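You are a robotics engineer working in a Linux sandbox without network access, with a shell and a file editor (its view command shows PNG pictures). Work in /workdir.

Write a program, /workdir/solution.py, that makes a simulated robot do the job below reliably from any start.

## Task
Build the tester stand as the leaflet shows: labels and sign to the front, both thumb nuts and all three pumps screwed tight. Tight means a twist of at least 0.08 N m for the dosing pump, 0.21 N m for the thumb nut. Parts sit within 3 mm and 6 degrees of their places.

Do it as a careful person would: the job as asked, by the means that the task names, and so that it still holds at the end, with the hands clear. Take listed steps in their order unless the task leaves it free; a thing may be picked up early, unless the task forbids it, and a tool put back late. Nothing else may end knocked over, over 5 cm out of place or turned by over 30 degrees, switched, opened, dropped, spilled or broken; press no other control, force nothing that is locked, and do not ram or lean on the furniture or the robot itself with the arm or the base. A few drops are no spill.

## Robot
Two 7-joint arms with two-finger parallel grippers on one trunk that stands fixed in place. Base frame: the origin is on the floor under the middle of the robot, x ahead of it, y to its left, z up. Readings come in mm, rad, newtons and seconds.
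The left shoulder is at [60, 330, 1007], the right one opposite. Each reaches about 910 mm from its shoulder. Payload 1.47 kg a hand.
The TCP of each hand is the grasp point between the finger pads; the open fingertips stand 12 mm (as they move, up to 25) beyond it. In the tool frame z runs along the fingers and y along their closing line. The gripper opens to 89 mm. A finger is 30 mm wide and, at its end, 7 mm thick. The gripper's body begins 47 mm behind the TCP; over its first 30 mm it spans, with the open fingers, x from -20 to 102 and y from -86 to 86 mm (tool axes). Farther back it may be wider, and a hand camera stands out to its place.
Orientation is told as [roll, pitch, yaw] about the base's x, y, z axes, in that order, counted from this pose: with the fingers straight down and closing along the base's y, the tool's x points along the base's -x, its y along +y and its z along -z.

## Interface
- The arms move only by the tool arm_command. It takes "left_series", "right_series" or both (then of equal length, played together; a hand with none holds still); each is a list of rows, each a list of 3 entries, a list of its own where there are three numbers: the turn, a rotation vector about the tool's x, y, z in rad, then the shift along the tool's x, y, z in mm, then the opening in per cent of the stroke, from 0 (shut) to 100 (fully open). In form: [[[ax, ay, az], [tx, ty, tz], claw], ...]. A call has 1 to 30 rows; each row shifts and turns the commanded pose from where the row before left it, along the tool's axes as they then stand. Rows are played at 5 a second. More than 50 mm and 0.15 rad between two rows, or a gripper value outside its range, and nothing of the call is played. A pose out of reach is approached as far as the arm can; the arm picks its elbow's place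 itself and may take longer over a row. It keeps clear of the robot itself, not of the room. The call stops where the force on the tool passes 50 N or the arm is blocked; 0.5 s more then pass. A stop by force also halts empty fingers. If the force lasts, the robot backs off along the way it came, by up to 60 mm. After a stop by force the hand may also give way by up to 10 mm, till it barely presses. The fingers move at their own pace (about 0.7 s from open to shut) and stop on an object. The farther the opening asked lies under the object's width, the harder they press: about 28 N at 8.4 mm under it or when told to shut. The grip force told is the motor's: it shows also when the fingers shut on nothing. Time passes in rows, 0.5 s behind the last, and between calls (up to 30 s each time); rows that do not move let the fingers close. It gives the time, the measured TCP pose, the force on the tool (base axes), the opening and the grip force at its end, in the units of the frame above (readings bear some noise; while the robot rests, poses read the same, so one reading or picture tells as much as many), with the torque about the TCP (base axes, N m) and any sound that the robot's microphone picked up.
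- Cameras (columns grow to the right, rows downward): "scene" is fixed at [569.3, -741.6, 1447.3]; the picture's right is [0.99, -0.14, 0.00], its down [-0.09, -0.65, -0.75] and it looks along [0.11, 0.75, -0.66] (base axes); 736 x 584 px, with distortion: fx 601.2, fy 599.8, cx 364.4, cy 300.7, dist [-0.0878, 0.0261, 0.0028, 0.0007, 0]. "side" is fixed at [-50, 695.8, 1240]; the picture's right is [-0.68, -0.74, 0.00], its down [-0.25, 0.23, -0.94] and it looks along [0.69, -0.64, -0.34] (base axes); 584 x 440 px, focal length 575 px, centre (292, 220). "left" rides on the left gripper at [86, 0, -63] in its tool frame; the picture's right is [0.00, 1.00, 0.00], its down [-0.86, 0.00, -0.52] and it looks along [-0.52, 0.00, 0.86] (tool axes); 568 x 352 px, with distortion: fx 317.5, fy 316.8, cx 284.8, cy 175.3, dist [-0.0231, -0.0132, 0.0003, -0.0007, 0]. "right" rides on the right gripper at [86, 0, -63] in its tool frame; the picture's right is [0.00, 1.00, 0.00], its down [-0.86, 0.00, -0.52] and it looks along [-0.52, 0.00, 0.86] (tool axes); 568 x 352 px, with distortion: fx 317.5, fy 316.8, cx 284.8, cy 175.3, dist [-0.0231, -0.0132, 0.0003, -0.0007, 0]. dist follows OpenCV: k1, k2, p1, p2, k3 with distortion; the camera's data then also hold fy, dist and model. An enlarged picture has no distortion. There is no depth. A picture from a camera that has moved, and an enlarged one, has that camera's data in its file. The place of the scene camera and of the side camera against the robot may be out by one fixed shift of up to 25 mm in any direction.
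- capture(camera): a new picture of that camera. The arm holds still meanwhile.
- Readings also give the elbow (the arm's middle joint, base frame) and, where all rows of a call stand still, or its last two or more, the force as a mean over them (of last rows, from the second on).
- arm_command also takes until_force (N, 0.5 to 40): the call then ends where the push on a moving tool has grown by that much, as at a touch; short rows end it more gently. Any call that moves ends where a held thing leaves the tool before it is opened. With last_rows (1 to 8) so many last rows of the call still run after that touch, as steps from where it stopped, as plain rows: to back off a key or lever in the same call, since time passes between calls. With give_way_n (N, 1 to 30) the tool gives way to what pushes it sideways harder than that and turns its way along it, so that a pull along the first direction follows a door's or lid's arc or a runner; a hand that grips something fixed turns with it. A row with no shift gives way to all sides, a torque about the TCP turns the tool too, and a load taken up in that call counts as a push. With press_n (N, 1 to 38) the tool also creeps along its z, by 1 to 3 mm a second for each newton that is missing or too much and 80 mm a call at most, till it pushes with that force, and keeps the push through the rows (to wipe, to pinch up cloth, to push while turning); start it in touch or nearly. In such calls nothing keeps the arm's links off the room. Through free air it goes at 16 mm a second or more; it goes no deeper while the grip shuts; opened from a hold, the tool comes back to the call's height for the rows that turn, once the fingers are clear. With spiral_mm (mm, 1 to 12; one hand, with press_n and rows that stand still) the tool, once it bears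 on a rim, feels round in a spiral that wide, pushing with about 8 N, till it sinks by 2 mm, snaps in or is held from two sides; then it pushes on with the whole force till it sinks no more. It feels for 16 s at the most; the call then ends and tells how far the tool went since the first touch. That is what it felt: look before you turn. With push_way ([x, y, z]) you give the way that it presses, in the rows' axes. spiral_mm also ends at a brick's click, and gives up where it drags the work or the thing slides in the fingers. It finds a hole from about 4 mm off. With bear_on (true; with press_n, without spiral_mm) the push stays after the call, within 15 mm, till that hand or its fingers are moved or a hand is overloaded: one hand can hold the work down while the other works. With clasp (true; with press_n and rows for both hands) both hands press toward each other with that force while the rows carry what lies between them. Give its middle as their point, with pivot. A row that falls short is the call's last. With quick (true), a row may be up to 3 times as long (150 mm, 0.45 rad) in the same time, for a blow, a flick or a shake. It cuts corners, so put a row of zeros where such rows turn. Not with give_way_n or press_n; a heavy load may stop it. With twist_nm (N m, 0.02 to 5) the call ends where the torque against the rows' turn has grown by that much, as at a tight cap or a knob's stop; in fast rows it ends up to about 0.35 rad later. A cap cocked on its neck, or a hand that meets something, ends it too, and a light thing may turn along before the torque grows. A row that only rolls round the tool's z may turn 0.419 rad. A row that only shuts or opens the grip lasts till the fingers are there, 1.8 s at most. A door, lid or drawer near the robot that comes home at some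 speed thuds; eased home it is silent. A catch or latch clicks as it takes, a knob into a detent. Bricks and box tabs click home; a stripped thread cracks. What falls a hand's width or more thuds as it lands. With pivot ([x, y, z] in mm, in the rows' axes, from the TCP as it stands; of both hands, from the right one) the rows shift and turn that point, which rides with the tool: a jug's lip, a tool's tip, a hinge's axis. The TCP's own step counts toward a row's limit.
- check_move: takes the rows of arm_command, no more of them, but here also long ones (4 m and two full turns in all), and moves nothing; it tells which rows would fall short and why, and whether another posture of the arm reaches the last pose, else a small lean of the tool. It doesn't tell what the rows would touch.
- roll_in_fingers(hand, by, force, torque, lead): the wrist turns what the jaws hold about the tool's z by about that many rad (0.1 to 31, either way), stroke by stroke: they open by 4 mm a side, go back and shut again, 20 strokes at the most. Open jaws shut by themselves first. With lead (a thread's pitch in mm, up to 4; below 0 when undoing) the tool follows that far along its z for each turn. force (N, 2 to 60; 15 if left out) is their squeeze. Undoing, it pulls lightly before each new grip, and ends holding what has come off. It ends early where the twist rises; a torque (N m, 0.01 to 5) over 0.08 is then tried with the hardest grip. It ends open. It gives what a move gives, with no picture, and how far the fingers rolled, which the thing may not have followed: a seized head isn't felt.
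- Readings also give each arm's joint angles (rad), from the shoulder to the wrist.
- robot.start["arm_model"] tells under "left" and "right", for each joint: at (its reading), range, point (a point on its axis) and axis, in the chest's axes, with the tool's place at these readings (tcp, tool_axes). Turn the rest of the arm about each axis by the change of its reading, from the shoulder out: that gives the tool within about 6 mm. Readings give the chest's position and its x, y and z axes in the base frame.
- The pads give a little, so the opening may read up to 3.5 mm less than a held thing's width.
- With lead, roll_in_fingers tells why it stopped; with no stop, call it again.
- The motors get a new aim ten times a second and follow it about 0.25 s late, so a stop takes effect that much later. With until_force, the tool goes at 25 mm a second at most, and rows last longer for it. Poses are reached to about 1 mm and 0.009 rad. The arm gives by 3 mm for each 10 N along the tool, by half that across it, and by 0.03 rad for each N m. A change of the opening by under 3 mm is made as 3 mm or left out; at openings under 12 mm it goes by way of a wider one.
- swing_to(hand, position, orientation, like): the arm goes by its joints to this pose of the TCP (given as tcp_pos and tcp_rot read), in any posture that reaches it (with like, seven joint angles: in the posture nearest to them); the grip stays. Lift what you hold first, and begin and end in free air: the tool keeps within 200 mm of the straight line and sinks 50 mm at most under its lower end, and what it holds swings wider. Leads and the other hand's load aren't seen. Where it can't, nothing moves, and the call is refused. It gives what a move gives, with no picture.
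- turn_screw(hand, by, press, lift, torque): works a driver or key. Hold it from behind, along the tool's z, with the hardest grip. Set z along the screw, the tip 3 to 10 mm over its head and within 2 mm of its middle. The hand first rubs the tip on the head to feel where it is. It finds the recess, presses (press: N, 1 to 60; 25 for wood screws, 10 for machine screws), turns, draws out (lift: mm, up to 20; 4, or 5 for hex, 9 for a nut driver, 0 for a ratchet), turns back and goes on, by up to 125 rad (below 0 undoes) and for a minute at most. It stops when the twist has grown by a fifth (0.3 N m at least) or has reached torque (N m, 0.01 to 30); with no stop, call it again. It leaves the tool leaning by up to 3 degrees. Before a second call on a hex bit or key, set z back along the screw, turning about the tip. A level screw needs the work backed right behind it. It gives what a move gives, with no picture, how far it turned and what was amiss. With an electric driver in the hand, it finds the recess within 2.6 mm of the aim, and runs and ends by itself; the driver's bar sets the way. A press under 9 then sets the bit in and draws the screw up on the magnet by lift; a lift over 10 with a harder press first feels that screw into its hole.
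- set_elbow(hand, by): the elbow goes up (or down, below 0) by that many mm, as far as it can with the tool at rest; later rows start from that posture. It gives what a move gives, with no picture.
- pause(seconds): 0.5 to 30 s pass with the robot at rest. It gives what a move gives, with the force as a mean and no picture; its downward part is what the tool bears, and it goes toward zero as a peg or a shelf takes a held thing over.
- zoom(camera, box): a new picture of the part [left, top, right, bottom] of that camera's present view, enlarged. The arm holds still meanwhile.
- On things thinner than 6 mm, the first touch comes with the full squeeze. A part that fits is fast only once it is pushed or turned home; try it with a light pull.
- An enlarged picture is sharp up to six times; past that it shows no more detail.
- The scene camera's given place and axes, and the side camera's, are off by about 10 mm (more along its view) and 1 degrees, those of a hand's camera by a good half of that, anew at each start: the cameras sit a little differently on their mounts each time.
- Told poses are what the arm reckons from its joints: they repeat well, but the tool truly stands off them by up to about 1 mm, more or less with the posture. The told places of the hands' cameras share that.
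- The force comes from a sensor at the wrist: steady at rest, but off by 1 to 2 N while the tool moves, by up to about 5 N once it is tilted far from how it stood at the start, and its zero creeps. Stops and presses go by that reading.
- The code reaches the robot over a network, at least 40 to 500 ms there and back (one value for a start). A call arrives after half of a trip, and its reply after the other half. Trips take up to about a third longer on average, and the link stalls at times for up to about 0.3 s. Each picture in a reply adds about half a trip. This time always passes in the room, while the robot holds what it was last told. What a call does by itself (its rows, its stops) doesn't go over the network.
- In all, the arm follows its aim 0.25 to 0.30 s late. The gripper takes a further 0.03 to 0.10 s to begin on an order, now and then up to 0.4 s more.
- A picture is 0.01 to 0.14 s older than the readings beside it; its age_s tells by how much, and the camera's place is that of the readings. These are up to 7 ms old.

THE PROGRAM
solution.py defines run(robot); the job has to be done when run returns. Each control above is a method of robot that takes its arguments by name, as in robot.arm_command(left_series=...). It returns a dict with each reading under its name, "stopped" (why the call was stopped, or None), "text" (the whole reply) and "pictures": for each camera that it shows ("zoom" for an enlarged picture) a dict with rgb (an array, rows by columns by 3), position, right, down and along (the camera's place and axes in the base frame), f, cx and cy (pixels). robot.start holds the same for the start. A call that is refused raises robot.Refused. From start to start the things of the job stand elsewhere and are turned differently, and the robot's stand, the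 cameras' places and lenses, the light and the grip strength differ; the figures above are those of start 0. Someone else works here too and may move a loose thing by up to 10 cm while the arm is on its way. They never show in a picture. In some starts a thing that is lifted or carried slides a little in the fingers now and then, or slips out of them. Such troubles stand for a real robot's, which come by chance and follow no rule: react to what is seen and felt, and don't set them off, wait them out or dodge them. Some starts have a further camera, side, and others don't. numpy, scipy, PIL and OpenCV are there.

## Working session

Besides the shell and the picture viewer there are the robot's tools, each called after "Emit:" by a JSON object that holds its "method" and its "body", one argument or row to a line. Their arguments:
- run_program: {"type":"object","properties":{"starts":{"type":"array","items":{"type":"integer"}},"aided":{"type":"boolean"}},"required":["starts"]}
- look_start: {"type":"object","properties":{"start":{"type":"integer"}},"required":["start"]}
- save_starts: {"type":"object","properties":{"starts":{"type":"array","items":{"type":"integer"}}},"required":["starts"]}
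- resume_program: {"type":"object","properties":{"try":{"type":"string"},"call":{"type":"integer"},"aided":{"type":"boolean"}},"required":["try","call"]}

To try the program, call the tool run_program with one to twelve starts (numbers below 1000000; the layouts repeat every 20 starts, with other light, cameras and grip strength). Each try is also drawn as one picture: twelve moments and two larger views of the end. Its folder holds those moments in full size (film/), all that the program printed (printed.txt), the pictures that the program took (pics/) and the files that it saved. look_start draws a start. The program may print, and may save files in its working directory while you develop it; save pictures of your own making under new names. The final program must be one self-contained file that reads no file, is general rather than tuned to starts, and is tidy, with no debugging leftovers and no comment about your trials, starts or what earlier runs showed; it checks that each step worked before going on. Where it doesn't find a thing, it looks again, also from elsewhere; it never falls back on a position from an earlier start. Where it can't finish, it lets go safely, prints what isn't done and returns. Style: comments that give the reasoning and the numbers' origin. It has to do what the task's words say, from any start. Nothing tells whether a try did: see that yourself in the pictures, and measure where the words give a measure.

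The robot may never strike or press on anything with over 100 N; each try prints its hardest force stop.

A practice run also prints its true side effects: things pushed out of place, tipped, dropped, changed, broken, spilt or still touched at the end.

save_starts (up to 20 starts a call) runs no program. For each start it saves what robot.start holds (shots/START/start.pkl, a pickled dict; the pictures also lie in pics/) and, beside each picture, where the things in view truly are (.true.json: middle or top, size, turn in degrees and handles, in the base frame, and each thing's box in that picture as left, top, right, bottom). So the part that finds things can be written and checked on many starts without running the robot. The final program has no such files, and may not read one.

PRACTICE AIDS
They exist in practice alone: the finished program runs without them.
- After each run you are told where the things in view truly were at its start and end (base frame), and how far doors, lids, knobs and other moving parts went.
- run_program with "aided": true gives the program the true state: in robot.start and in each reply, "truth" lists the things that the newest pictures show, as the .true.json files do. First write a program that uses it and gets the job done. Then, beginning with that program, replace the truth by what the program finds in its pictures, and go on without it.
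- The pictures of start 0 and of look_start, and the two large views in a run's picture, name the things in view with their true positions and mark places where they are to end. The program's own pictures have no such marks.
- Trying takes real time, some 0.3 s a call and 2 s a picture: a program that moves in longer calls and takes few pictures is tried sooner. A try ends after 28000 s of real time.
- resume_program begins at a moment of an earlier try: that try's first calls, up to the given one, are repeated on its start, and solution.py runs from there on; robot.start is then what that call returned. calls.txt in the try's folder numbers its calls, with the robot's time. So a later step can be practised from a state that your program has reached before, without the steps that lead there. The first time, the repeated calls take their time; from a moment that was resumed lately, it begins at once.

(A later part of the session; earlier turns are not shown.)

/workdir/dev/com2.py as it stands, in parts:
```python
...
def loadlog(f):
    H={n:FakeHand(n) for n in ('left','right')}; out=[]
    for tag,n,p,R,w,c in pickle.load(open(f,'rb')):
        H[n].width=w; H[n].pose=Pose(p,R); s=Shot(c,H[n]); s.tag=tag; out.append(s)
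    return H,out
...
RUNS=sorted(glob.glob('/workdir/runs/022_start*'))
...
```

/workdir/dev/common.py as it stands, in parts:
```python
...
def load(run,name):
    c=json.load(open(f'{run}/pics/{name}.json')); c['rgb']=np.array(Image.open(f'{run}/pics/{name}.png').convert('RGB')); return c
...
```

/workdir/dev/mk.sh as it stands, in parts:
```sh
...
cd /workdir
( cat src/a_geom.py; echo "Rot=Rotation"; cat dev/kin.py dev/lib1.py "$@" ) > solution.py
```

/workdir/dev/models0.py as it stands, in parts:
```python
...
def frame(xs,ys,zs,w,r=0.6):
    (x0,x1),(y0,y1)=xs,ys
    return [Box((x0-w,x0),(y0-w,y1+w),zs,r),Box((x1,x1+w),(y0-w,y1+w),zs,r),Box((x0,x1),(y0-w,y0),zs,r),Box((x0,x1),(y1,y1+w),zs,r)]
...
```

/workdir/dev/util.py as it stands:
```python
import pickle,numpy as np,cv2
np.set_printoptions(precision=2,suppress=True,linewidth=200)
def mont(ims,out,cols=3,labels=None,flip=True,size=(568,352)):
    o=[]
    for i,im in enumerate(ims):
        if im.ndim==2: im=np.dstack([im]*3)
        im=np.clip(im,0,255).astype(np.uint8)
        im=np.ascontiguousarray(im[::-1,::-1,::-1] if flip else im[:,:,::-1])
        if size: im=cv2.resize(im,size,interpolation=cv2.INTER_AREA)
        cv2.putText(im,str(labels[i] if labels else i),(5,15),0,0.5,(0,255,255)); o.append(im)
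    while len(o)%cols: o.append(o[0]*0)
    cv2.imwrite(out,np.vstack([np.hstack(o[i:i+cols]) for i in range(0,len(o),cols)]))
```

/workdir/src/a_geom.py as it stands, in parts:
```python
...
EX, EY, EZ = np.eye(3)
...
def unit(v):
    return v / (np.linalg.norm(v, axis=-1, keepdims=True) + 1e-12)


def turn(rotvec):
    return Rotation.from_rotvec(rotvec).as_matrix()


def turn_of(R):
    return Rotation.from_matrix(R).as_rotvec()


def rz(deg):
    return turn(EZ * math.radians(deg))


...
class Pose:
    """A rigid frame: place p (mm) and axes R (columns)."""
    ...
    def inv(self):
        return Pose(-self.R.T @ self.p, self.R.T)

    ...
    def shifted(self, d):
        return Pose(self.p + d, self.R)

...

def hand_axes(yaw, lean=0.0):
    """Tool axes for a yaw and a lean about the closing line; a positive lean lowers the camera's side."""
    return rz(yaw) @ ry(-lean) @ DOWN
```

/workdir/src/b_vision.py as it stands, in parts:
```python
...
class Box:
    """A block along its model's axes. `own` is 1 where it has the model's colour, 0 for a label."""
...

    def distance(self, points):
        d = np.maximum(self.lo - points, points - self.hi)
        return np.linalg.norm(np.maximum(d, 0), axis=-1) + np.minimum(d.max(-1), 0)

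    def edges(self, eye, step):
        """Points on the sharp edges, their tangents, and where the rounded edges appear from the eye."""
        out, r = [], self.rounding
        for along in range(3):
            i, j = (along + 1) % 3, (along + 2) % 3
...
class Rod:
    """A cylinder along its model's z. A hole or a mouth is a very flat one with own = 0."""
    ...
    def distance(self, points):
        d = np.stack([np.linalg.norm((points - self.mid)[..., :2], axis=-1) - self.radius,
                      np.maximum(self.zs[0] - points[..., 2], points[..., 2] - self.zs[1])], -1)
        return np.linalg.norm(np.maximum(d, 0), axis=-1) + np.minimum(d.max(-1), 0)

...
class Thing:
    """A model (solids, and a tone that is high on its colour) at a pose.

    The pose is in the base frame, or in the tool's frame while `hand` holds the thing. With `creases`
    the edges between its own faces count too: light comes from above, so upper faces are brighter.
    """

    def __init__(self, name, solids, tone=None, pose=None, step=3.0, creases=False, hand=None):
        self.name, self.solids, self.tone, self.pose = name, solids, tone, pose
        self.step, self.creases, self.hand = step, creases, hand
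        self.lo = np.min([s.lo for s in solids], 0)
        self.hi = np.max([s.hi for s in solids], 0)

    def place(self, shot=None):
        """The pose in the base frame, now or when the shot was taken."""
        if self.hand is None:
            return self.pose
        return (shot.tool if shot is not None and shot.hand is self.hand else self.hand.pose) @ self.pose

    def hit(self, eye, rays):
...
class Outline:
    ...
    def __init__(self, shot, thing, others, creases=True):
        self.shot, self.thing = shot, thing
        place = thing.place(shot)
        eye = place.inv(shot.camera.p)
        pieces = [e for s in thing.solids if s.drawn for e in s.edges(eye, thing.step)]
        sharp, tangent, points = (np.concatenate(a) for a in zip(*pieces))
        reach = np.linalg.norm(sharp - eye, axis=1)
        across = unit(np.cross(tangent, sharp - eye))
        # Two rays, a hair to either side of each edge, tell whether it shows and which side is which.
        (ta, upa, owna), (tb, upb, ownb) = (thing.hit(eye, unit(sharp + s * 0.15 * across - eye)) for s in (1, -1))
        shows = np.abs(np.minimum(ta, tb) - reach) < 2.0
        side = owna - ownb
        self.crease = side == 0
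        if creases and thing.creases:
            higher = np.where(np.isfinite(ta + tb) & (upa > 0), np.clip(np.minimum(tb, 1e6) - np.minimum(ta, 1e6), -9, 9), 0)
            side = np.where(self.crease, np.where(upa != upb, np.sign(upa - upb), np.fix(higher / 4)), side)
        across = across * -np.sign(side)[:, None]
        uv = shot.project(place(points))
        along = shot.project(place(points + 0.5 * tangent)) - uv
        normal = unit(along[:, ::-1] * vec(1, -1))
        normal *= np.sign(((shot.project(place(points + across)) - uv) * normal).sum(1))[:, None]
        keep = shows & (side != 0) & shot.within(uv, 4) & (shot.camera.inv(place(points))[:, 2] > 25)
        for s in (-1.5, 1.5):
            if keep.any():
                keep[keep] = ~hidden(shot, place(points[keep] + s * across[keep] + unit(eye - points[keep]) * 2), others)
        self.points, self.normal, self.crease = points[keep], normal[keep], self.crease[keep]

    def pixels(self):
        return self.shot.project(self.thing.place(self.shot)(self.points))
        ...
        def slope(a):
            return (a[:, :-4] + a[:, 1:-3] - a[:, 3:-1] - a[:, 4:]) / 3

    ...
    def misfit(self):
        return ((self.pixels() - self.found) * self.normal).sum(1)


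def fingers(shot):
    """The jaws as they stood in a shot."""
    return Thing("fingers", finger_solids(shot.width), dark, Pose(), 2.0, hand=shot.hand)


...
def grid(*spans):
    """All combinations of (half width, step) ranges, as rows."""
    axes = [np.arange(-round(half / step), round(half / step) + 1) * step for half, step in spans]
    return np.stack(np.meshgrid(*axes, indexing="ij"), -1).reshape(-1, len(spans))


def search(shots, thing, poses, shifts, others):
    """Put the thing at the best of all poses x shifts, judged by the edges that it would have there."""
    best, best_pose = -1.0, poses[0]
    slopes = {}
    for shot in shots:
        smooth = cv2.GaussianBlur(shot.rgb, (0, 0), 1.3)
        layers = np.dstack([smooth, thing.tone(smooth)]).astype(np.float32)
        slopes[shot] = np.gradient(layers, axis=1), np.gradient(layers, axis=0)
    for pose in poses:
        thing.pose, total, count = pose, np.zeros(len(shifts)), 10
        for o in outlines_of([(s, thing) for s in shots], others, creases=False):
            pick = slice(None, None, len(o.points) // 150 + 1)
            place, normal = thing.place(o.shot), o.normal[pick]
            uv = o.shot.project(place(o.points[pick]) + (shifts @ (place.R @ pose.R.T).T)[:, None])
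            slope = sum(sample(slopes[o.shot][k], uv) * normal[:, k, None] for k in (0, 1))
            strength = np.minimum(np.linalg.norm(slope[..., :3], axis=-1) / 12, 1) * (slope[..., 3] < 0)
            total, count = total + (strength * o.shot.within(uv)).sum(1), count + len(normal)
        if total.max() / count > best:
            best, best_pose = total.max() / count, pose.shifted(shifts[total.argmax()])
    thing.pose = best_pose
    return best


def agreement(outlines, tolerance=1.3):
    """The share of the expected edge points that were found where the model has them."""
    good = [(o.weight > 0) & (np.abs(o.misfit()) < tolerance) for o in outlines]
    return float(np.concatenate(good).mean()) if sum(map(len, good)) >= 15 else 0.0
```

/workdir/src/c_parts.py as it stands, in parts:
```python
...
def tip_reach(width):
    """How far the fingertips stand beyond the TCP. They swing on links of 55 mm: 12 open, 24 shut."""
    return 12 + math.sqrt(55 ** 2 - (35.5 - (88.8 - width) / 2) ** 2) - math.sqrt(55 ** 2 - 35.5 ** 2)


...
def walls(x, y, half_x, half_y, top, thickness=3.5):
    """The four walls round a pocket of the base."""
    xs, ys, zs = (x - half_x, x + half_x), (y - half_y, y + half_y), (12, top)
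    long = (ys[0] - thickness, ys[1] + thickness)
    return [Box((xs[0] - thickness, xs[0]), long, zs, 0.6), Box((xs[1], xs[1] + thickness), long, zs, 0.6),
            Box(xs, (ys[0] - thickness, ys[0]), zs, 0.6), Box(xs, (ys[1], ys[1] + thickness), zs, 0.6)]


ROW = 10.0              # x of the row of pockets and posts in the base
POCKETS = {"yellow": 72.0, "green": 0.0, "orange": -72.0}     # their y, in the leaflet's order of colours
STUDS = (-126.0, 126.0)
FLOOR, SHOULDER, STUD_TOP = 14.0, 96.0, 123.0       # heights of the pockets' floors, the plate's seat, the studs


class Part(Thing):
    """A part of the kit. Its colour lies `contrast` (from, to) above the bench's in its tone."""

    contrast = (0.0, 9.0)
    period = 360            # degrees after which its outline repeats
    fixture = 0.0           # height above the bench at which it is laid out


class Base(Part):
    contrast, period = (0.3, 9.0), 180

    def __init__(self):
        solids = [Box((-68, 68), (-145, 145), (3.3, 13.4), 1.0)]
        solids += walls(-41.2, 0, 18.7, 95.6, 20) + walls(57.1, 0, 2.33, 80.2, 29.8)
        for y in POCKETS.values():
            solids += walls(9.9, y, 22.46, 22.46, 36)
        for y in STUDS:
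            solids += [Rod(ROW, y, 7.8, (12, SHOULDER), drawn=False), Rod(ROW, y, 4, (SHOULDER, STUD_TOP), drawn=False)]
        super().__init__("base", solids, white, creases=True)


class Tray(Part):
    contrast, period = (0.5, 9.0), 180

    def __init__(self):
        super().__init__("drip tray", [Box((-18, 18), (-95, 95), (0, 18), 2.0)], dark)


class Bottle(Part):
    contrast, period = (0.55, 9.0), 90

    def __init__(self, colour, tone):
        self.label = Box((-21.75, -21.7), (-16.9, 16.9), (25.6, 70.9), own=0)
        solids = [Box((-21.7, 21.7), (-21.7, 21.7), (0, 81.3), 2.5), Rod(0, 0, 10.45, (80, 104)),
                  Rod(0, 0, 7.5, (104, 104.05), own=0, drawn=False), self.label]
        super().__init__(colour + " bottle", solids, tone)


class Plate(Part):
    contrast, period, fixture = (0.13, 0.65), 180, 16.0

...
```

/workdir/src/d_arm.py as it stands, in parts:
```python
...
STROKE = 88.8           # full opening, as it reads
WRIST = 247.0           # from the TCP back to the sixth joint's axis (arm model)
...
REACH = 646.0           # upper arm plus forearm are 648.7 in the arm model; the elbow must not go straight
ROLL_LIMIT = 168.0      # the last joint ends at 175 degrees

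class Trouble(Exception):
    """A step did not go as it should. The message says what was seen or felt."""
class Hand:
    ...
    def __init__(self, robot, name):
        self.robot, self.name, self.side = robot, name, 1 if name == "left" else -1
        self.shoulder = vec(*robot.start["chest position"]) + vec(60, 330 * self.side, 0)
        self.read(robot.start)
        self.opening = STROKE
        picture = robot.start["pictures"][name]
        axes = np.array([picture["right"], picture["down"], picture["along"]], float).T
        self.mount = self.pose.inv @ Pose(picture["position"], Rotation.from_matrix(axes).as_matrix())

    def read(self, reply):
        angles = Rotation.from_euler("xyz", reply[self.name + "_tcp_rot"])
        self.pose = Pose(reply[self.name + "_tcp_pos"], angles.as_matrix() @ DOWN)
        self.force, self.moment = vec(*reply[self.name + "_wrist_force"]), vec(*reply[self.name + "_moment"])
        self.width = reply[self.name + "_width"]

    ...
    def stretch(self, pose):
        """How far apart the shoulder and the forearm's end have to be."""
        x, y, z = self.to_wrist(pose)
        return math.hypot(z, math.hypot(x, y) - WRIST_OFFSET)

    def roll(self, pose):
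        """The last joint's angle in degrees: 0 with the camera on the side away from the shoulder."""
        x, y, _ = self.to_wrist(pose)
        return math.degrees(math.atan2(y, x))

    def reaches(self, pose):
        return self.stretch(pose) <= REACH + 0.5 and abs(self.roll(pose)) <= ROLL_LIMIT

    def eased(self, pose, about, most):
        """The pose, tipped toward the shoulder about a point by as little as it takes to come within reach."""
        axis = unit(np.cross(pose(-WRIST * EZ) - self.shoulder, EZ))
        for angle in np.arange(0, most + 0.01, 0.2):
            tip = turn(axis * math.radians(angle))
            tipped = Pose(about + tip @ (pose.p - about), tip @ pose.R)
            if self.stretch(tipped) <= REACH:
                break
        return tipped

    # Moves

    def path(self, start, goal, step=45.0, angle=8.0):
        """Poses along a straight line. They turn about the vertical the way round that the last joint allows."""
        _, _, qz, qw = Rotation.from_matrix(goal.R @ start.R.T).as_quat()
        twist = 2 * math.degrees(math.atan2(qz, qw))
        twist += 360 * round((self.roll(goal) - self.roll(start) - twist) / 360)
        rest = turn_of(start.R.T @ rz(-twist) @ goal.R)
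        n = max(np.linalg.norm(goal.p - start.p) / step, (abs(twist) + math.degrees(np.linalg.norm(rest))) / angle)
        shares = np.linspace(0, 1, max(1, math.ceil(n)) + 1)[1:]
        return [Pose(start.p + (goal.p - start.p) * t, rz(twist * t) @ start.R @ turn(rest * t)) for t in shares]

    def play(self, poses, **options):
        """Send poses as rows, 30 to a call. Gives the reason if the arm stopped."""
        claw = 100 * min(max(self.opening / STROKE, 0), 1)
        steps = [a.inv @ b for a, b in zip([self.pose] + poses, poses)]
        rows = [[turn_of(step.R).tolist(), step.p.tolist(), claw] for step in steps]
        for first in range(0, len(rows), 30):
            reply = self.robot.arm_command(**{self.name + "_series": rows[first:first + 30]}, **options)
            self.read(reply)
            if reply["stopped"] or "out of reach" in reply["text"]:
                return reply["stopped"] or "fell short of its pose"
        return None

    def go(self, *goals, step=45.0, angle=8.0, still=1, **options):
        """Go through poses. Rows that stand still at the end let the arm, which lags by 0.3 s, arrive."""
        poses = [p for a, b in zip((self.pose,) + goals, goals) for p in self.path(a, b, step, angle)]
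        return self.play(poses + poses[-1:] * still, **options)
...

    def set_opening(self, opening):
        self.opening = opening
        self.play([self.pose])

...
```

```bash
cd /workdir && python3 -c "
import pickle,numpy as np
s=pickle.load(open('shots/0/start.pkl','rb'))
m=s['arm_model']['left']
for k,v in m.items(): print(k,v)
"; cat dev/kin.py; grep -E "^(fwd|fine|grip|rest|open)" runs/018_start0/printed.txt | cut -c1-200 | head -30;  grep -E "^(fwd|fine|grip|rest|open)" runs/014_start0/printed.txt | cut -c1-200 | tail -30; grep -h "stopped in" runs/01[1-9]_start0/printed.txt | sed 's/.*stopped in row [0-9]*//' | cut -c1-80 | sort | uniq -c
```

```text
at [-0.57823, -0.26058, -0.02548, 1.95198, -0.00785, 1.45089, 2.53963]
range [[-3.05433, 3.05433], [-2.02458, 2.05949], [-3.05433, 3.05433], [-0.05236, 3.15905], [-3.05433, 3.05433], [-1.65806, 3.10669], [-3.05433, 3.05433]]
point [[60.0, 330.0, 0.0], [60.0, 330.0, 0.0], [-3.2, 288.7, 283.1], [38.5, 317.6, 296.6], [326.1, 515.8, 332.3], [326.1, 515.8, 332.3], [388.7, 558.9, 235.3]]
axis [[0.0, 0.0, -1.0], [-0.5466, 0.8374, 0.0], [0.2158, 0.1408, -0.9662], [-0.567, 0.8237, -0.0066], [-0.8182, -0.5622, 0.1204], [-0.5662, 0.8243, 0.0013], [0.0014, -0.0006, 1.0]]
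slides [False, False, False, False, False, False, False]
tcp [388.5, 559.0, 85.5]
tool_axes [[-1.0, 0.0002, 0.0013], [0.0002, 1.0, 0.0006], [-0.0014, 0.0006, -1.0]]
class Kin:
    def __init__(s,start,name):
        m=start['arm_model'][name]
        A=np.array(start['chest axes'],float).T; c=np.array(start['chest position'],float)
        s.at=np.array(m['at']); s.lim=np.array(m['range'])
        s.pt=np.array(m['point'])@A.T+c; s.ax=np.array(m['axis'])@A.T
        s.ax/=np.linalg.norm(s.ax,axis=1)[:,None]
        s.p0=A@np.array(m['tcp'])+c; s.R0=A@np.array(m['tool_axes']).T
        s.sh=s.pt[0]; s.sgn=np.sign(s.ax[0,2])
    def fk(s,q):
        R=np.eye(3);t=np.zeros(3);ax=[];pt=[]
        Rs=Rot.from_rotvec(s.ax*(q-s.at)[:,None]).as_matrix()
        for i in range(7):
            ax.append(R@s.ax[i]);pt.append(R@s.pt[i]+t)
            t=t+R@(s.pt[i]-Rs[i]@s.pt[i]); R=R@Rs[i]
        return R@s.p0+t,R@s.R0,np.array(ax),np.array(pt)
    def ik(s,p,R):
        d=p-247*R[:,2]-s.sh; az=math.atan2(d[1],d[0])
        yaw=math.atan2(-R[1,0],-R[0,0])
        q=np.array([s.sgn*az,0.5,0,1.4,0,1.1,0.])
        _,Rq,ax,_=s.fk(q)
        rv=Rot.from_matrix(R@Rq.T).as_rotvec(); q[6]=rv@ax[6]
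        for it in range(60):
            pq,Rq,ax,pt=s.fk(q)
            e=np.r_[p-pq,300*Rot.from_matrix(R@Rq.T).as_rotvec()]
            if np.linalg.norm(e)<0.05: break
            J=np.r_[np.cross(ax,pq-pt).T,300*ax.T]; J[:,2]*=0.3
            dq=J.T@np.linalg.solve(J@J.T+100*np.eye(6),e); dq[2]*=0.3
            q+=dq*min(1,0.4/np.abs(dq).max())
        q[6]=(q[6]+np.pi)%(2*np.pi)-np.pi
        return q,np.linalg.norm(e)
grip         t=504.8 (710.6, 71.2, 878.8; yaw -152.1, tilt 0.0) F[0.3 0.  0.2] M[0.04 0.08 0.01] w=30.8 g=28.1  
fwd          t=507.9 (710.7, 71.3, 877.6; yaw 72.8, tilt 0.3) F[ 0.  -0.1  3.5] M[0.15 0.2  0.02] w=30.8 g=27.8  
grip         t=523.2 (710.5, 71.4, 877.9; yaw -107.3, tilt 0.1) F[ 0.5 -0.5 -0.1] M[0.04 0.01 0.  ] w=30.8 g=27.6  
fwd          t=527.0 (710.3, 71.7, 876.4; yaw 72.8, tilt 0.1) F[ 0.4 -0.3  3.6] M[0.09 0.19 0.03] w=30.8 g=28.2  
grip         t=541.0 (711.1, 71.6, 876.4; yaw -107.0, tilt 0.3) F[ 0.3 -0.2  0.6] M[0.12 0.04 0.01] w=30.8 g=28.0  
fwd          t=544.9 (709.9, 71.9, 874.8; yaw 72.9, tilt 0.2) F[-0.3  0.3  4.1] M[0.11 0.22 0.01] w=30.8 g=28.1  
grip         t=558.3 (710.5, 71.7, 875.0; yaw -107.1, tilt 0.1) F[ 0.2 -0.6 -0.2] M[0.09 0.06 0.01] w=30.8 g=27.8  
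fwd          t=562.2 (710.7, 71.9, 873.6; yaw 72.8, tilt 0.3) F[-0.5  0.8  3.6] M[0.11 0.21 0.02] w=30.8 g=28.0  
grip         t=575.1 (710.6, 71.2, 873.2; yaw -107.1, tilt 0.2) F[ 0.2 -0.5 -0.1] M[0.09 0.04 0.  ] w=30.8 g=27.5  
fwd          t=576.8 (710.0, 71.5, 872.9; yaw -147.2, tilt 0.3) F[-0.4  0.5  0.6] M[ 0.1   0.08 -0.12] w=30.8 g=27.6 stopped in row 5 (left hand): the torque grew by the amount asked; the 
rest         t=577.9 (710.0, 71.5, 872.9; yaw -147.2, tilt 0.3) F[-0.8  0.7  0.4] M[ 0.11  0.07 -0.14] w=30.8 g=28.0  
fine         t=579.1 (710.2, 71.3, 872.9; yaw -149.2, tilt 0.3) F[ 0.3 -0.1  0.1] M[0.06 0.03 0.01] w=30.8 g=27.6  
fine         t=580.4 (709.9, 71.4, 872.9; yaw -151.3, tilt 0.2) F[ 0.  -0.1  0.1] M[0.05 0.06 0.15] w=30.8 g=27.9  
fine         t=581.6 (709.9, 71.4, 872.9; yaw -153.5, tilt 0.2) F[ 0.3 -0.3  0. ] M[0.07 0.09 0.13] w=30.8 g=27.5  
fine         t=582.9 (710.0, 71.7, 872.9; yaw -155.6, tilt 0.3) F[ 0.2 -0.3  0. ] M[0.06 0.08 0.25] w=30.8 g=28.0  
fine         t=584.1 (710.0, 71.8, 872.8; yaw -158.1, tilt 0.3) F[ 0.3 -0.3  0. ] M[0.09 0.09 0.2 ] w=30.8 g=27.8  
fine         t=585.4 (709.9, 71.6, 872.9; yaw -160.3, tilt 0.1) F[-1.5  0.5  0.4] M[0.13 0.19 0.16] w=30.8 g=28.4  
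fine         t=586.6 (710.1, 71.8, 872.8; yaw -162.5, tilt 0.5) F[0.2 0.1 0. ] M[0.11 0.08 0.15] w=30.5 g=27.8  
fine         t=587.9 (709.7, 71.9, 872.7; yaw -165.0, tilt 0.2) F[0.  0.3 0.1] M[0.17 0.1  0.11] w=30.5 g=27.7  
fine         t=589.1 (710.3, 71.6, 872.8; yaw -167.0, tilt 0.1) F[0.5 1.6 0.3] M[0.17 0.08 0.21] w=30.5 g=27.7  
fine         t=590.3 (710.0, 71.6, 872.8; yaw -169.2, tilt 0.2) F[-0.7  0.6  0.1] M[0.07 0.07 0.39] w=30.8 g=27.6  
open         t=591.4 (710.0, 71.5, 872.9; yaw -169.7, tilt 0.2) F[ 0.5 -0.5  0. ] M[0.08 0.08 0.01] w=44.3 g=0.2  
gripped      t=606.8 (765.2, 285.0, 932.5; yaw 90.6, tilt 50.0) F[18.9 -0.7 -1.3] M[-0.19  0.24 -0.03] w=4.3 g=26.3  
rest         t=625.9 (757.0, -4.5, 940.1; yaw 89.7, tilt 49.9) F[ 0.6  1.  -1.4] M[-0.21  0.04 -0.09] w=0.0 g=22.9  {'stops so far': '4, the hardest at 67 N'}
open         t=627.3 (756.9, -4.5, 940.0; yaw 90.1, tilt 49.9) F[ 0.7  0.8 -1.5] M[-0.21  0.05 -0.1 ] w=24.0 g=0.2  {'stops so far': '4, the hardest at 67 N'}
grip         t=372.8 (709.8, -126.2, 869.8; yaw -99.8, tilt 0.4) F[-1.3 -0.5  0.2] M[ 0.01  0.2  -0.01] w=28.1 g=28.0  
fwd          t=379.1 (710.3, -126.2, 869.6; yaw -70.5, tilt 0.2) F[-0.7 -1.1  0.1] M[-0.01 -0.17  0.37] w=25.9 g=27.8  
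fwd          t=380.3 (710.2, -126.0, 869.6; yaw -75.9, tilt 0.2) F[ 0.7  0.3 -0.2] M[-0.01 -0.14  0.54] w=25.9 g=27.9  
fwd          t=381.5 (710.1, -125.7, 869.5; yaw -81.9, tilt 0.2) F[-0.6 -0.2  0. ] M[-0.01 -0.11  0.33] w=26.7 g=27.8  
fwd          t=382.8 (709.9, -125.6, 869.7; yaw -87.8, tilt 0.2) F[-0.4 -0.2  0.3] M[0.03 0.15 0.24] w=27.5 g=28.3  
fwd          t=384.0 (709.9, -126.7, 869.2; yaw -93.7, tilt 0.1) F[-0.9 -1.2  0.5] M[0.   0.19 0.14] w=28.1 g=27.6  
fwd          t=385.3 (710.0, -125.7, 869.3; yaw -99.6, tilt 0.2) F[ 1.2  0.6 -0.1] M[ 0.02 -0.11  0.14] w=28.1 g=27.9  
fwd          t=386.5 (709.7, -126.2, 869.4; yaw -105.4, tilt 0.2) F[-2.6 -2.4  1.3] M[-0.01  0.05  0.06] w=27.5 g=27.5  
fwd          t=387.8 (709.8, -125.7, 869.4; yaw -111.3, tilt 0.2) F[-0.7 -0.6  0.8] M[0.03 0.   0.  ] w=27.3 g=28.5  
fwd          t=389.0 (709.7, -125.7, 869.2; yaw -116.9, tilt 0.1) F[-1.1 -0.1  0.9] M[ 0.    0.12 -0.07] w=25.9 g=27.9  
fwd          t=391.0 (709.9, -125.6, 868.8; yaw -122.0, tilt 0.1) F[ 2.7  2.  -2.2] M[-0.08 -0.17  0.3 ] w=25.9 g=27.5  
fwd          t=392.3 (709.7, -125.9, 868.4; yaw -127.7, tilt 0.3) F[ 0.7  2.  -3. ] M[-0.02  0.04  0.35] w=26.7 g=28.2  
fwd          t=393.5 (709.7, -126.0, 868.3; yaw -133.6, tilt 0.4) F[-0.7  0.9 -3.5] M[-0.03  0.02  0.29] w=27.5 g=28.3  
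fwd          t=394.8 (709.8, -125.8, 868.1; yaw -139.2, tilt 0.2) F[-2.7  1.2 -4.3] M[-0.11  0.05  0.24] w=27.5 g=27.8  
fwd          t=396.0 (709.4, -126.0, 868.1; yaw -145.3, tilt 0.3) F[-2.4  0.6 -4.8] M[-0.02  0.13  0.14] w=28.1 g=27.4  
fwd          t=397.3 (710.2, -125.5, 868.1; yaw -151.3, tilt 0.0) F[ 0.   2.7 -5.9] M[-0.01 -0.03  0.08] w=27.5 g=27.9  
fwd          t=398.5 (709.2, -126.0, 868.1; yaw -157.1, tilt 0.2) F[-3.3  1.4 -4.8] M[ 0.    0.04 -0.03] w=27.3 g=28.1  
fwd          t=399.8 (709.7, -125.8, 868.2; yaw -162.9, tilt 0.3) F[-2.8  1.2 -5.1] M[ 0.06  0.15 -0.09] w=26.5 g=28.3  
fwd          t=401.0 (710.1, -125.6, 868.3; yaw -167.7, tilt 0.3) F[ 0.   1.  -5.5] M[ 0.08 -0.09  0.36] w=25.9 g=27.7  
fwd          t=402.3 (709.5, -125.7, 868.3; yaw -173.5, tilt 0.1) F[-1.9  0.4 -5.2] M[0.15 0.01 0.28] w=26.7 g=28.0  
fwd          t=403.5 (710.1, -125.6, 868.2; yaw -179.4, tilt 0.1) F[ 2.1  3.  -7.5] M[ 0.03 -0.03  0.25] w=27.5 g=28.5  
fwd          t=404.8 (709.4, -125.5, 868.1; yaw 174.6, tilt 0.3) F[-1.6  1.3 -5.8] M[-0.03  0.07  0.26] w=27.5 g=27.6  
fwd          t=406.0 (710.4, -126.0, 868.0; yaw 168.9, tilt 0.2) F[-0.1  3.1 -6.5] M[0.09 0.03 0.19] w=28.1 g=27.9  
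fwd          t=407.2 (711.2, -126.0, 867.7; yaw 163.1, tilt 0.1) F[ 2.3  1.2 -6. ] M[-0.02  0.05  0.04] w=27.5 g=27.9  
fwd          t=408.5 (710.1, -125.8, 867.8; yaw 157.0, tilt 0.2) F[ 0.2  0.4 -5.6] M[ 0.08  0.06 -0.03] w=27.3 g=28.2  
fwd          t=409.8 (710.4, -126.1, 867.9; yaw 151.3, tilt 0.2) F[ 0.3  0.1 -5.5] M[ 0.01 -0.01 -0.1 ] w=26.5 g=28.1  
fwd          t=411.0 (710.4, -126.1, 868.0; yaw 146.3, tilt 0.3) F[-0.8 -0.6 -5.7] M[ 0.11 -0.19  0.38] w=25.9 g=27.7  
      3  (left hand)': "the force on the tool changed by as much as was asked; the comma
      1  (left hand): the force on the tool changed by as much 
      1  (left hand): the force on the tool passed its limit a {'stops so far': '1, the 
      1  (left hand): the force on the tool passed its limit a {'stops so far': '2, the 
      1  (left hand): the torque grew by the amount asked; the 
      1  (right hand)': "the force on the tool changed by as much as was asked; the comm
      4  (right hand): the force on the tool changed by as much as was asked; the comman
      2  (right hand): the torque grew by the amount asked; th 
      1  (right hand): the torque grew by the amount asked; the commanded pose is now th
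```

```bash
cd /workdir && python3 -c "
exec(open('dev/com2.py').read())
ims=[]
for r in RUNS[:6]:
    H,S=loadlog(r+'/log.pkl'); ims.append(S[0].rgb)
mont(ims,'pics/m.png',cols=2,flip=False,size=(852,528))
"
```

```text
(no output)
```

View /workdir/pics/m.png

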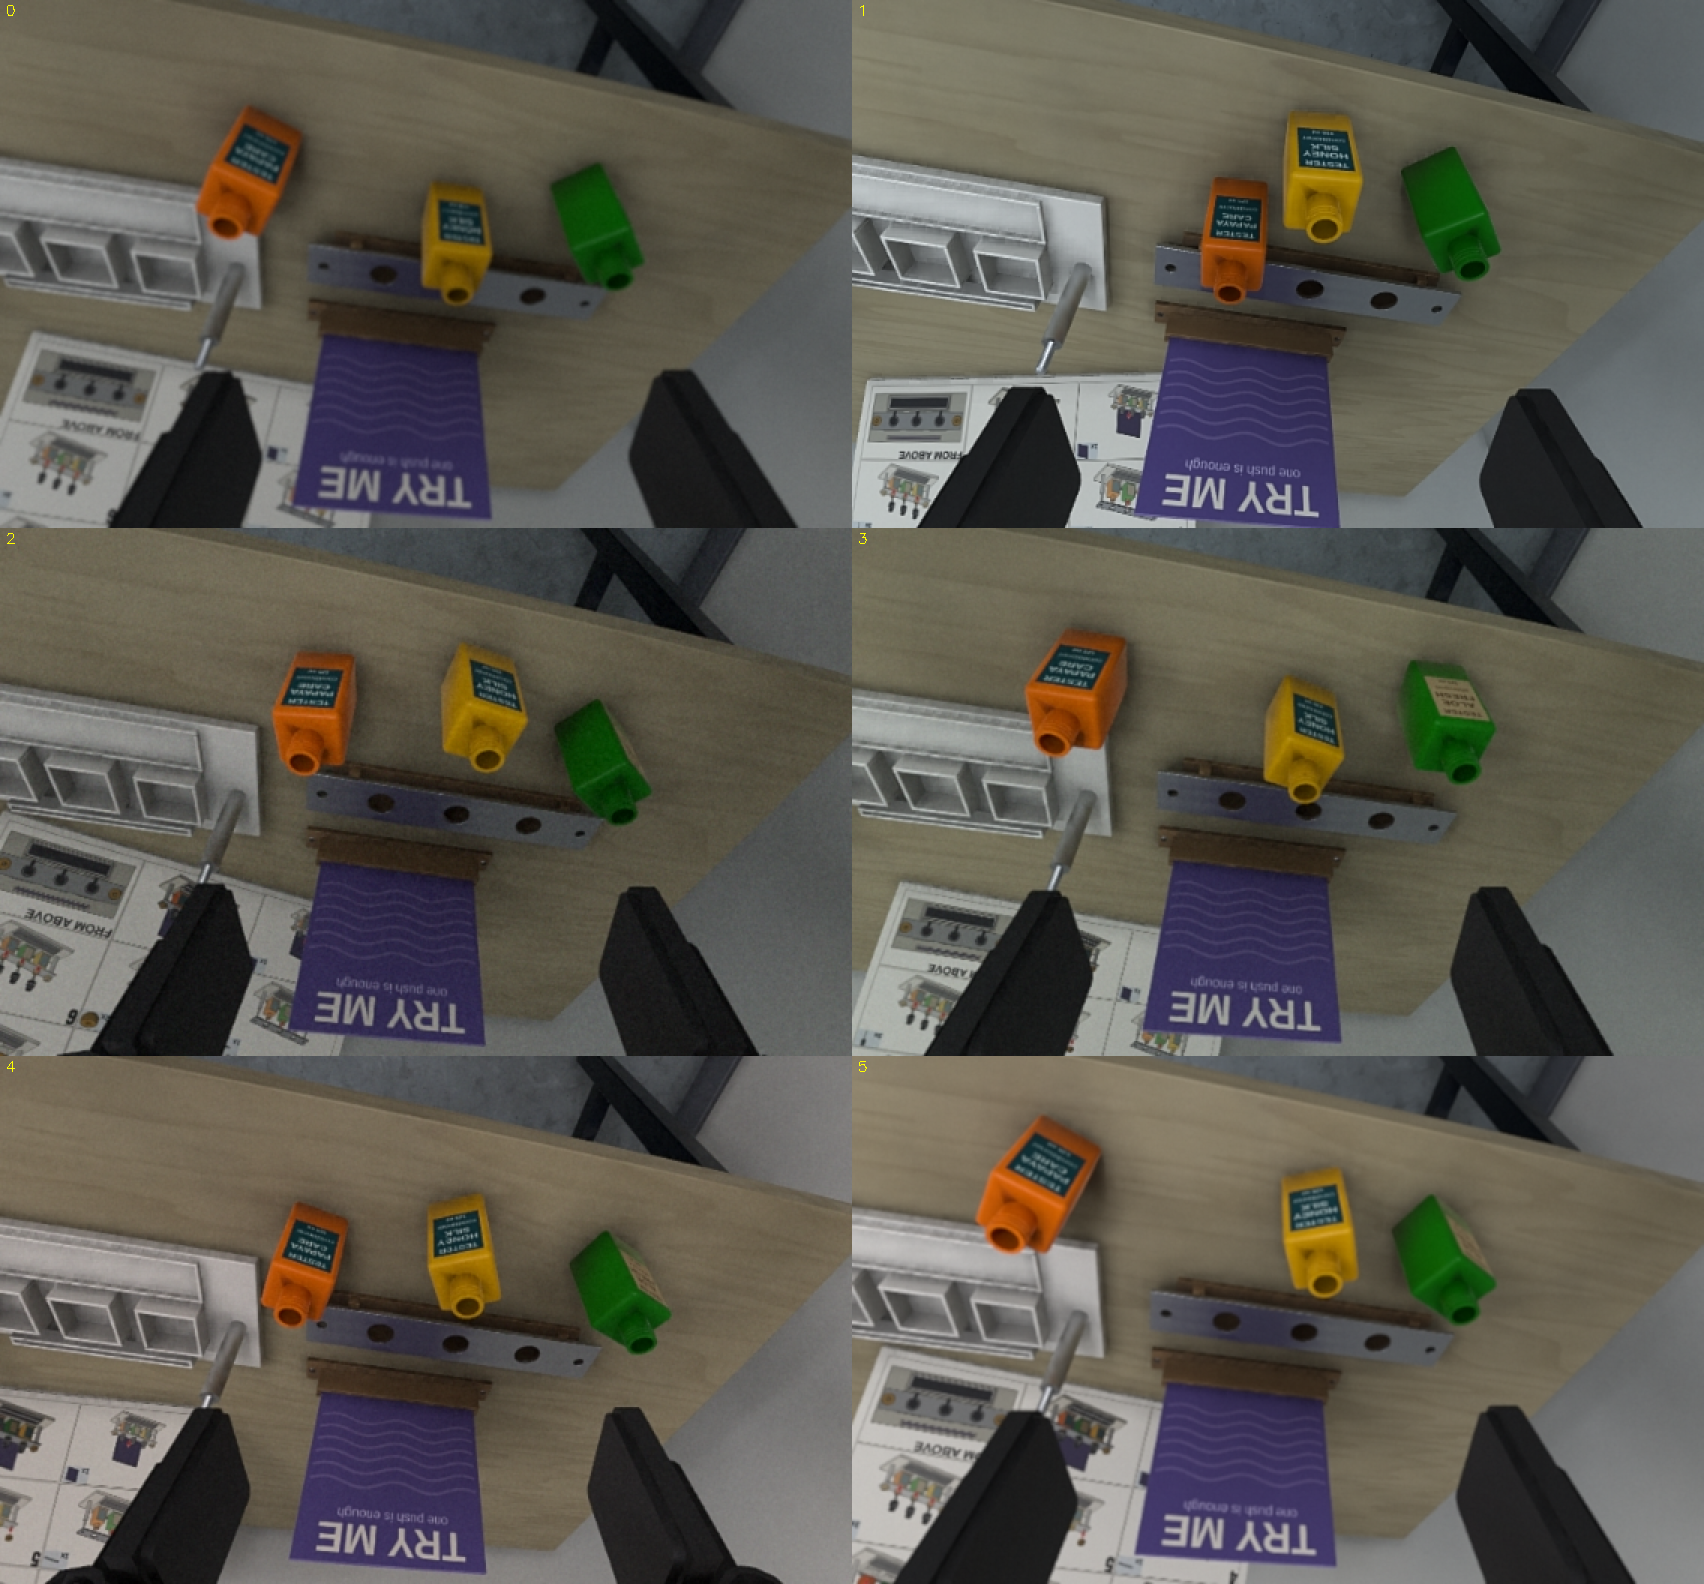

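```bash
cd /workdir && python3 - <<'EOF'
import re
p='src/b_vision.py'; s=open(p).read()
s=s.replace('''    The pose is in the base frame, or in the tool's frame while `hand` holds the thing. With `creases`
    the edges between its own faces count too: light comes from above, so upper faces are brighter.
    """

    def __init__(self, name, solids, tone=None, pose=None, step=3.0, creases=False, hand=None):
        self.name, self.solids, self.tone, self.pose = name, solids, tone, pose
        self.step, self.creases, self.hand = step, creases, hand
''','''    The pose is in the robot's frame, or in that of its `holder`: a hand, or the stand's base. With
    `creases` the edges between its own faces count too: light comes from above, so tops are brighter.
    """

    def __init__(self, name, solids, tone=None, pose=None, step=3.0, creases=False, holder=None):
        self.name, self.solids, self.tone, self.pose = name, solids, tone, pose
        self.step, self.creases, self.holder = step, creases, holder
''')
s=s.replace('''        """The pose in the base frame, now or when the shot was taken."""
        if self.hand is None:
            return self.pose
        return (shot.tool if shot is not None and shot.hand is self.hand else self.hand.pose) @ self.pose
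''','''        """The pose in the robot's frame, now or when the shot was taken."""
        if self.holder is None:
            return self.pose
        return (shot.tool if shot is not None and shot.hand is self.holder else self.holder.pose) @ self.pose
''')
s=s.replace('2.0, hand=shot.hand)','2.0, holder=shot.hand)')
s=s.replace('''    def distance(self, points):
        local = self.place().inv(points)
        return np.min([s.distance(local) for s in self.solids], 0)
''','''    def distance(self, points):
        local = self.place().inv(points)
        return np.min([s.distance(local) for s in self.solids], 0)

    def corners(self):
        """The corners of the block that just holds the model, in the model's frame."""
        return (self.lo + self.hi) / 2 + (self.hi - self.lo) / 2 * grid(*[(1, 2)] * 0, *[(1, 1)] * 3)
''') if False else s
s=s.replace('''def search(shots, thing, poses, shifts, others):
    """Put the thing at the best of all poses x shifts, judged by the edges that it would have there."""
    best, best_pose = -1.0, poses[0]
    slopes = {}
    for shot in shots:
        smooth = cv2.GaussianBlur(shot.rgb, (0, 0), 1.3)
        layers = np.dstack([smooth, thing.tone(smooth)]).astype(np.float32)
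''','''def search(shots, thing, poses, shifts, others, blur=1.3):
    """Put the thing at the best of all poses x shifts, judged by the edges that it would have there.

    The pictures are blurred by about half a step of the shifts, so that no edge falls between two.
    """
    best, best_pose = -1.0, poses[0]
    slopes = {}
    for shot in shots:
        smooth = cv2.GaussianBlur(shot.rgb, (0, 0), blur)
        layers = np.dstack([smooth, thing.tone(smooth)]).astype(np.float32) * blur
''')
s=s.replace("np.linalg.norm(slope[..., :3], axis=-1) / 12, 1)","np.linalg.norm(slope[..., :3], axis=-1) / 16, 1)")
s=s.replace('''def agreement(outlines, tolerance=1.3):
    """The share of the expected edge points that were found where the model has them."""
    good = [(o.weight > 0) & (np.abs(o.misfit()) < tolerance) for o in outlines]
''','''def agreement(outlines):
    """The share of the expected edge points that were found where the model has them, to 1.3 px or 0.5 mm."""
    good = [(o.weight > 0) & (np.abs(o.misfit()) < np.maximum(1.3, 0.5 * o.scale)) for o in outlines]
''')
s=s.replace('''        self.points, self.normal, self.crease = points[keep], normal[keep], self.crease[keep]
''','''        self.points, self.normal, self.crease = points[keep], normal[keep], self.crease[keep]
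        self.scale = shot.focal[0] / reach[keep]        # px to a mm
''')
open(p,'w').write(s)

p='src/c_parts.py'; s=open(p).read()
i=s.index('class Part(Thing):')
s=s[:i]+'''class Part(Thing):
    """A part of the kit, with what it takes to find and to handle it."""

    contrast = (0.0, 9.0)   # how far (from, to) its colour lies above the bench's in its tone
    period = 360            # degrees after which its outline repeats
    fixture = 0.0           # height above the bench at which it is laid out
    width = 0.0             # what the opening reads while it is held
    depth = 0.0             # how far it sinks into its seat, or into the fixture that it comes in
    play = 0.5              # degrees that it may lean while it sits there
    foot = (0, 0, 0)        # the point that enters the seat first
    lost = False            # it is not where its pose says

    @property
    def opening(self):
        """6 mm to either side: well over the cameras' error, and narrow enough between two bottles."""
        return self.width + 12

    def grip(self, tips, yaw, lean=0.0):
        """The tool's pose in the part's frame, from the point between the fingertips."""
        return Pose(tips, hand_axes(yaw, lean)) @ Pose((0, 0, -tip_reach(self.width)))


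class Base(Part):
    contrast, period = (0.3, 9.0), 180

    def __init__(self):
        solids = [Box((-68, 68), (-145, 145), (3.3, 13.4), 1.0)]
        solids += walls(RECESS, 0, 18.7, 95.6, 20) + walls(SLOT, 0, 2.33, 80.2, 29.8)
        for y in POCKETS.values():
            solids += walls(ROW, y, 22.46, 22.46, 36)
        for y in STUDS:
            solids += [Rod(ROW, y, 7.8, (12, SHOULDER), drawn=False), Rod(ROW, y, 4, (SHOULDER, STUD_TOP), drawn=False)]
        super().__init__("base", solids, white, creases=True)


class Tray(Part):
    contrast, period, width, depth = (0.5, 9.0), 180, 2.7, 6.0

    def __init__(self):
        super().__init__("drip tray", [Box((-18, 18), (-95, 95), (0, 18), 2.0)], dark)

    def grips(self):
        """By a long wall, with the tips just above the recess's rim: there is no room beside the tray."""
        return [self.grip((x, y, 8 + 15 * math.sin(math.radians(-lean))), yaw, lean)
                for lean in (0, -15) for y in (0, -35, 35, -70, 70) for x in (-17, 17) for yaw in (-90, 90)]


class Bottle(Part):
    contrast, period, width, depth = (0.55, 9.0), 90, 42.4, 22.0

    def __init__(self, colour, tone):
        self.label = Box((-21.75, -21.7), (-16.9, 16.9), (25.6, 70.9), own=0, drawn=False)
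        solids = [Box((-21.7, 21.7), (-21.7, 21.7), (0, 81.3), 2.5), Rod(0, 0, 10.45, (80, NECK_TOP)),
                  Rod(0, 0, 7.5, (NECK_TOP, NECK_TOP + 0.05), own=0, drawn=False), self.label]
        super().__init__(colour + " bottle", solids, tone)

    def grips(self):
        return [self.grip((0, 0, 58), yaw, lean) for lean in (-16, -28, 0) for yaw in (180, 90, 270, 0)]


class Plate(Part):
    contrast, period, fixture, width, depth = (0.13, 0.65), 180, 16.0, 48.1, STUD_TOP - SHOULDER

    def __init__(self):
        holes = [Rod(0, y, 12.7, (5, 5.05), own=0) for y in POCKETS.values()]
        holes += [Rod(0, y, 4.8, (5, 5.05), own=0) for y in STUDS]
        super().__init__("locking plate", [Box((-23.8, 23.8), (-139.9, 139.9), (0, 5), 0.3)] + holes, bluish)

    def grips(self):
        """With the tips below the plate where it lies on its rest, else level with its lower face."""
        return [self.grip((0, 0, -2), yaw, -20) for yaw in (90, -90)] + \\
            [self.grip((0, y, 1.2), yaw) for y in (50, -50) for yaw in (90, -90)]


class Nut(Part):
    contrast, period, width, depth = (0.45, 9.0), 0, 26.5, STUD_TOP - SHOULDER - 5

    def __init__(self, name):
        solids = [Rod(0, 0, 13.76, (5.2, 17)), Rod(0, 0, 9, (0, 5.2)), Rod(0, 0, 3.75, (17, 17.05), own=0)]
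        super().__init__(name, solids, yellow, step=2.0)

    def grips(self):
        return [self.grip((0, 0, 4.6), yaw) for yaw in (180, 150, 210, 120, 240, 90, 270, 60, 300, 30, 330)]


class Pump(Part):
    """Its origin is under the collar; the nozzle points along -x."""

    contrast, fixture, width, depth, foot = (0.5, 9.0), 92.0, 31.0, 83.0, (0, 0, -78)

    def __init__(self, name):
        solids = [Rod(0, 0, 15.5, (0, 16), 1.0), Rod(0, 0, 4.8, (15, 27.7)), Rod(0, 0, 11.7, (26.7, 38), 1.5),
                  Box((-28.4, 0), (-3.8, 3.8), (31, 37), 1.0),
                  Rod(0, 0, 5.5, (-18, 0), own=0, drawn=False), Rod(0, 0, 2, (-78, 0), own=0, drawn=False)]
        super().__init__(name, solids, dark, step=2.0)

    def grips(self):
        """By the collar, the nozzle between the fingers, the tips' lower corner 2.5 mm above the rack."""
        return [self.grip((0, 0, 2.5 + 15 * math.sin(math.radians(-lean))), yaw, lean)
                for lean in (-6, -12, -18, -24) for yaw in (180, 0)]


class Sign(Part):
    contrast, period, fixture, width, depth, play = (0.5, 9.0), 180, 6.0, 4.2, 22.0, 1.4

    def __init__(self):
        super().__init__("sign", [Box((-2, 2), (-80, 80), (0, 190), 0.5)], bluish)

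    def grips(self):
        """By the top edge. The hand leans along the edge, or the slot would be out of the arm's reach."""
        return [self.grip((0, -63 * side, 166), 90 * side, -50) for side in (1, -1)]
'''
s=s.replace('''ROW = 10.0              # x of the row of pockets and posts in the base
''','''RECESS, ROW, SLOT = -41.2, 10.0, 57.1       # x of the base's recess, its row of pockets and posts, its slot
''').replace('''the plate's seat, the studs
''','''the plate's seat, the studs
NECK_TOP = 104.0        # a bottle's height
''')
open(p,'w').write(s)

p='src/d_arm.py'; s=open(p).read()
s=s.replace('''        self.opening = STROKE
''','''        self.opening, self.load = STROKE, None
''')
i=s.index('    def reaches(self, pose):'); j=s.index('    def set_opening')
s=s[:i]+'''    def reaches(self, pose):
        return NEAREST <= self.stretch(pose) <= REACH + 0.5 and abs(self.roll(pose)) <= ROLL_LIMIT

    def eased(self, pose, about=None):
        """The pose, tipped toward the shoulder by as little as it takes to come within reach (30 degrees at most).

        It tips about a point in the tool's frame: the load's foot or the fingertips, if none is given.
        """
        if self.stretch(pose) <= REACH:
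            return pose
        if about is None:
            about = self.load.pose(self.load.foot) if self.load else EZ * tip_reach(self.width)
        about, axis = pose(about), unit(np.cross(pose(-WRIST * EZ) - self.shoulder, EZ))
        low, high, best = 0.0, math.radians(30), pose
        for _ in range(9):
            tip = turn(axis * (low + high) / 2)
            tipped = Pose(about + tip @ (pose.p - about), tip @ pose.R)
            if self.stretch(tipped) <= REACH:
                high, best = (low + high) / 2, tipped
            else:
                low = (low + high) / 2
        return best

    def manages(self, pose, play, about):
        """Whether the arm comes to a pose with the tool tipped by no more than `play` degrees."""
        eased = self.eased(pose, about)
        return self.reaches(eased) and angle_between(pose, eased) <= play

    # Moves

    def line(self, start, goal, step, angle):
        """Eased poses along a straight line. They turn about the vertical the way that the last joint allows."""
        _, _, qz, qw = Rotation.from_matrix(goal.R @ start.R.T).as_quat()
        twist = 2 * math.degrees(math.atan2(qz, qw))
        twist += 360 * round((self.roll(goal) - self.roll(start) - twist) / 360)
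        rest = turn_of(start.R.T @ rz(-twist) @ goal.R)
        n = max(np.linalg.norm(goal.p - start.p) / step, math.hypot(twist, math.degrees(np.linalg.norm(rest))) / angle)
        shares = np.linspace(0, 1, max(1, math.ceil(n)) + 1)[1:]
        return [self.eased(Pose(start.p + (goal.p - start.p) * t, rz(twist * t) @ start.R @ turn(rest * t)))
                for t in shares]

    def play(self, poses, **options):
        """Send poses as rows, 30 to a call. Gives the reason if the arm stopped."""
        claw, rows = 100 * min(max(self.opening / STROKE, 0), 1), []
        for a, b in zip([self.pose] + poses, poses):
            spin, shift = turn_of(a.R.T @ b.R), a.R.T @ (b.p - a.p)
            limit = 0.41 if np.abs(spin[:2]).max() < 1e-6 else 0.148        # of a row, as is the 50 mm
            n = max(1, math.ceil(max(np.linalg.norm(spin) / limit, np.linalg.norm(shift) / 49)))
            rows += [[(spin / n).tolist(), (turn(-spin * k / n) @ shift / n).tolist(), claw] for k in range(n)]
        for first in range(0, len(rows), 30):
            reply = self.robot.arm_command(**{self.name + "_series": rows[first:first + 30]}, **options)
            self.read(reply)
            if reply["stopped"] or "out of reach" in reply["text"]:
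                return reply["stopped"] or "fell short of its pose"
        return None

    def go(self, *goals, step=40.0, angle=7.5, **options):
        """Go through poses. A row that stands still at each lets the arm, which lags by 0.3 s, get there."""
        poses = []
        for a, b in zip((self.pose,) + goals, goals):
            poses += self.line(a, b, step, angle)
            poses += poses[-1:]
        return self.play(poses, **options)

    def move(self, *goals, **pace):
        """Go where nothing should be in the way."""
        stopped = self.go(*goals, **pace)
        if stopped:
            raise Trouble("the %s hand stopped: %s" % (self.name, stopped))

    def settle(self, goal):
        """Go to a pose and take out what friction in the joints leaves of the way (about 1 mm, 0.5 degrees)."""
        goal = self.eased(goal)
        for _ in range(4):
            if np.linalg.norm(goal.p - self.pose.p) < 0.45 and angle_between(goal, self.pose) < 0.2:
                break
            self.move(goal, step=20.0)

    def feel(self, goal, force=4.0):
        """Go to a pose gently; True if something is in the way.

        The force reading wavers in motion and ends some moves in free air, so a touch counts only if a
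        second, slower try from 2 mm back ends at the same place.
        """
        way, last, step = unit(goal.p - self.pose.p), None, 4.0
        for _ in range(8):
            stopped = self.go(goal, step=step, until_force=force)
            if not stopped:
                return False
            if "as was asked" not in stopped:
                raise Trouble("the %s hand stopped: %s" % (self.name, stopped))
            if last is not None and (self.pose.p - last) @ way < 1.0:
                break
            last, step = self.pose.p, 2.0
            self.move(self.pose.shifted(-2 * way))
        return True

'''+s[j:]
s=s.replace('''ROLL_LIMIT = 168.0 ''','''NEAREST = 180.0         # nor may it fold up fully
ROLL_LIMIT = 168.0 ''')
open(p,'w').write(s)

p='src/a_geom.py'; s=open(p).read()
s=s.replace('''def hand_axes(''','''def angle_between(a, b):
    """The turn from one pose to another, in degrees."""
    return math.degrees(np.linalg.norm(turn_of(a.R.T @ b.R)))


def hand_axes(''')
open(p,'w').write(s)
EOF
grep -h "stopped in" runs/01[1-9]_start0/printed.txt | head -2 | cut -c1-400; cat runs/011_start0/calls.txt | head -20; ls runs/011_start0
```

```text
down         t=41.5 (641.8, -20.8, 787.1; yaw -90.0, tilt 0.2) F[-0.3 -0.6  0.1] M[0.01 0.02 0.05] w=2.7 g=24.7 stopped in row 7 (right hand): the force on the tool changed by as much as was asked; the commanded pose now lies on the row's line, as far along as the tool got {"right joints allow a turn about the tool's z of": [4.538, -2.269], 'stopped in row 7 (right hand)': "the force on the tool c
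down         t=71.5 (706.5, -72.5, 841.3; yaw 179.8, tilt 16.1) F[-0.4 -0.1  0.9] M[0.   0.04 0.02] w=42.4 g=27.7 stopped in row 10 (left hand): the force on the tool changed by as much as was asked; the commanded pose now lies on the row's line, as far along as the tool got {"left joints allow a turn about the tool's z of": [3.84, -2.443], 'stopped in row 10 (left hand)': "the force on the tool c
1 3.7 s swing_to
2 6.0 s swing_to
3 8.0 s arm_command
4 8.8 s arm_command
5 10.0 s pause
6 10.1 s zoom
7 11.4 s arm_command
8 12.6 s pause
9 12.7 s zoom
10 13.8 s arm_command
11 14.9 s pause
12 15.1 s zoom
13 16.2 s arm_command
14 17.3 s pause
15 17.4 s zoom
16 18.6 s arm_command
17 20.7 s arm_command
18 20.8 s capture
19 22.1 s arm_command
20 22.2 s capture
calls.txt
film
film.png
log.pkl
pics
printed.txt
solution.py
```

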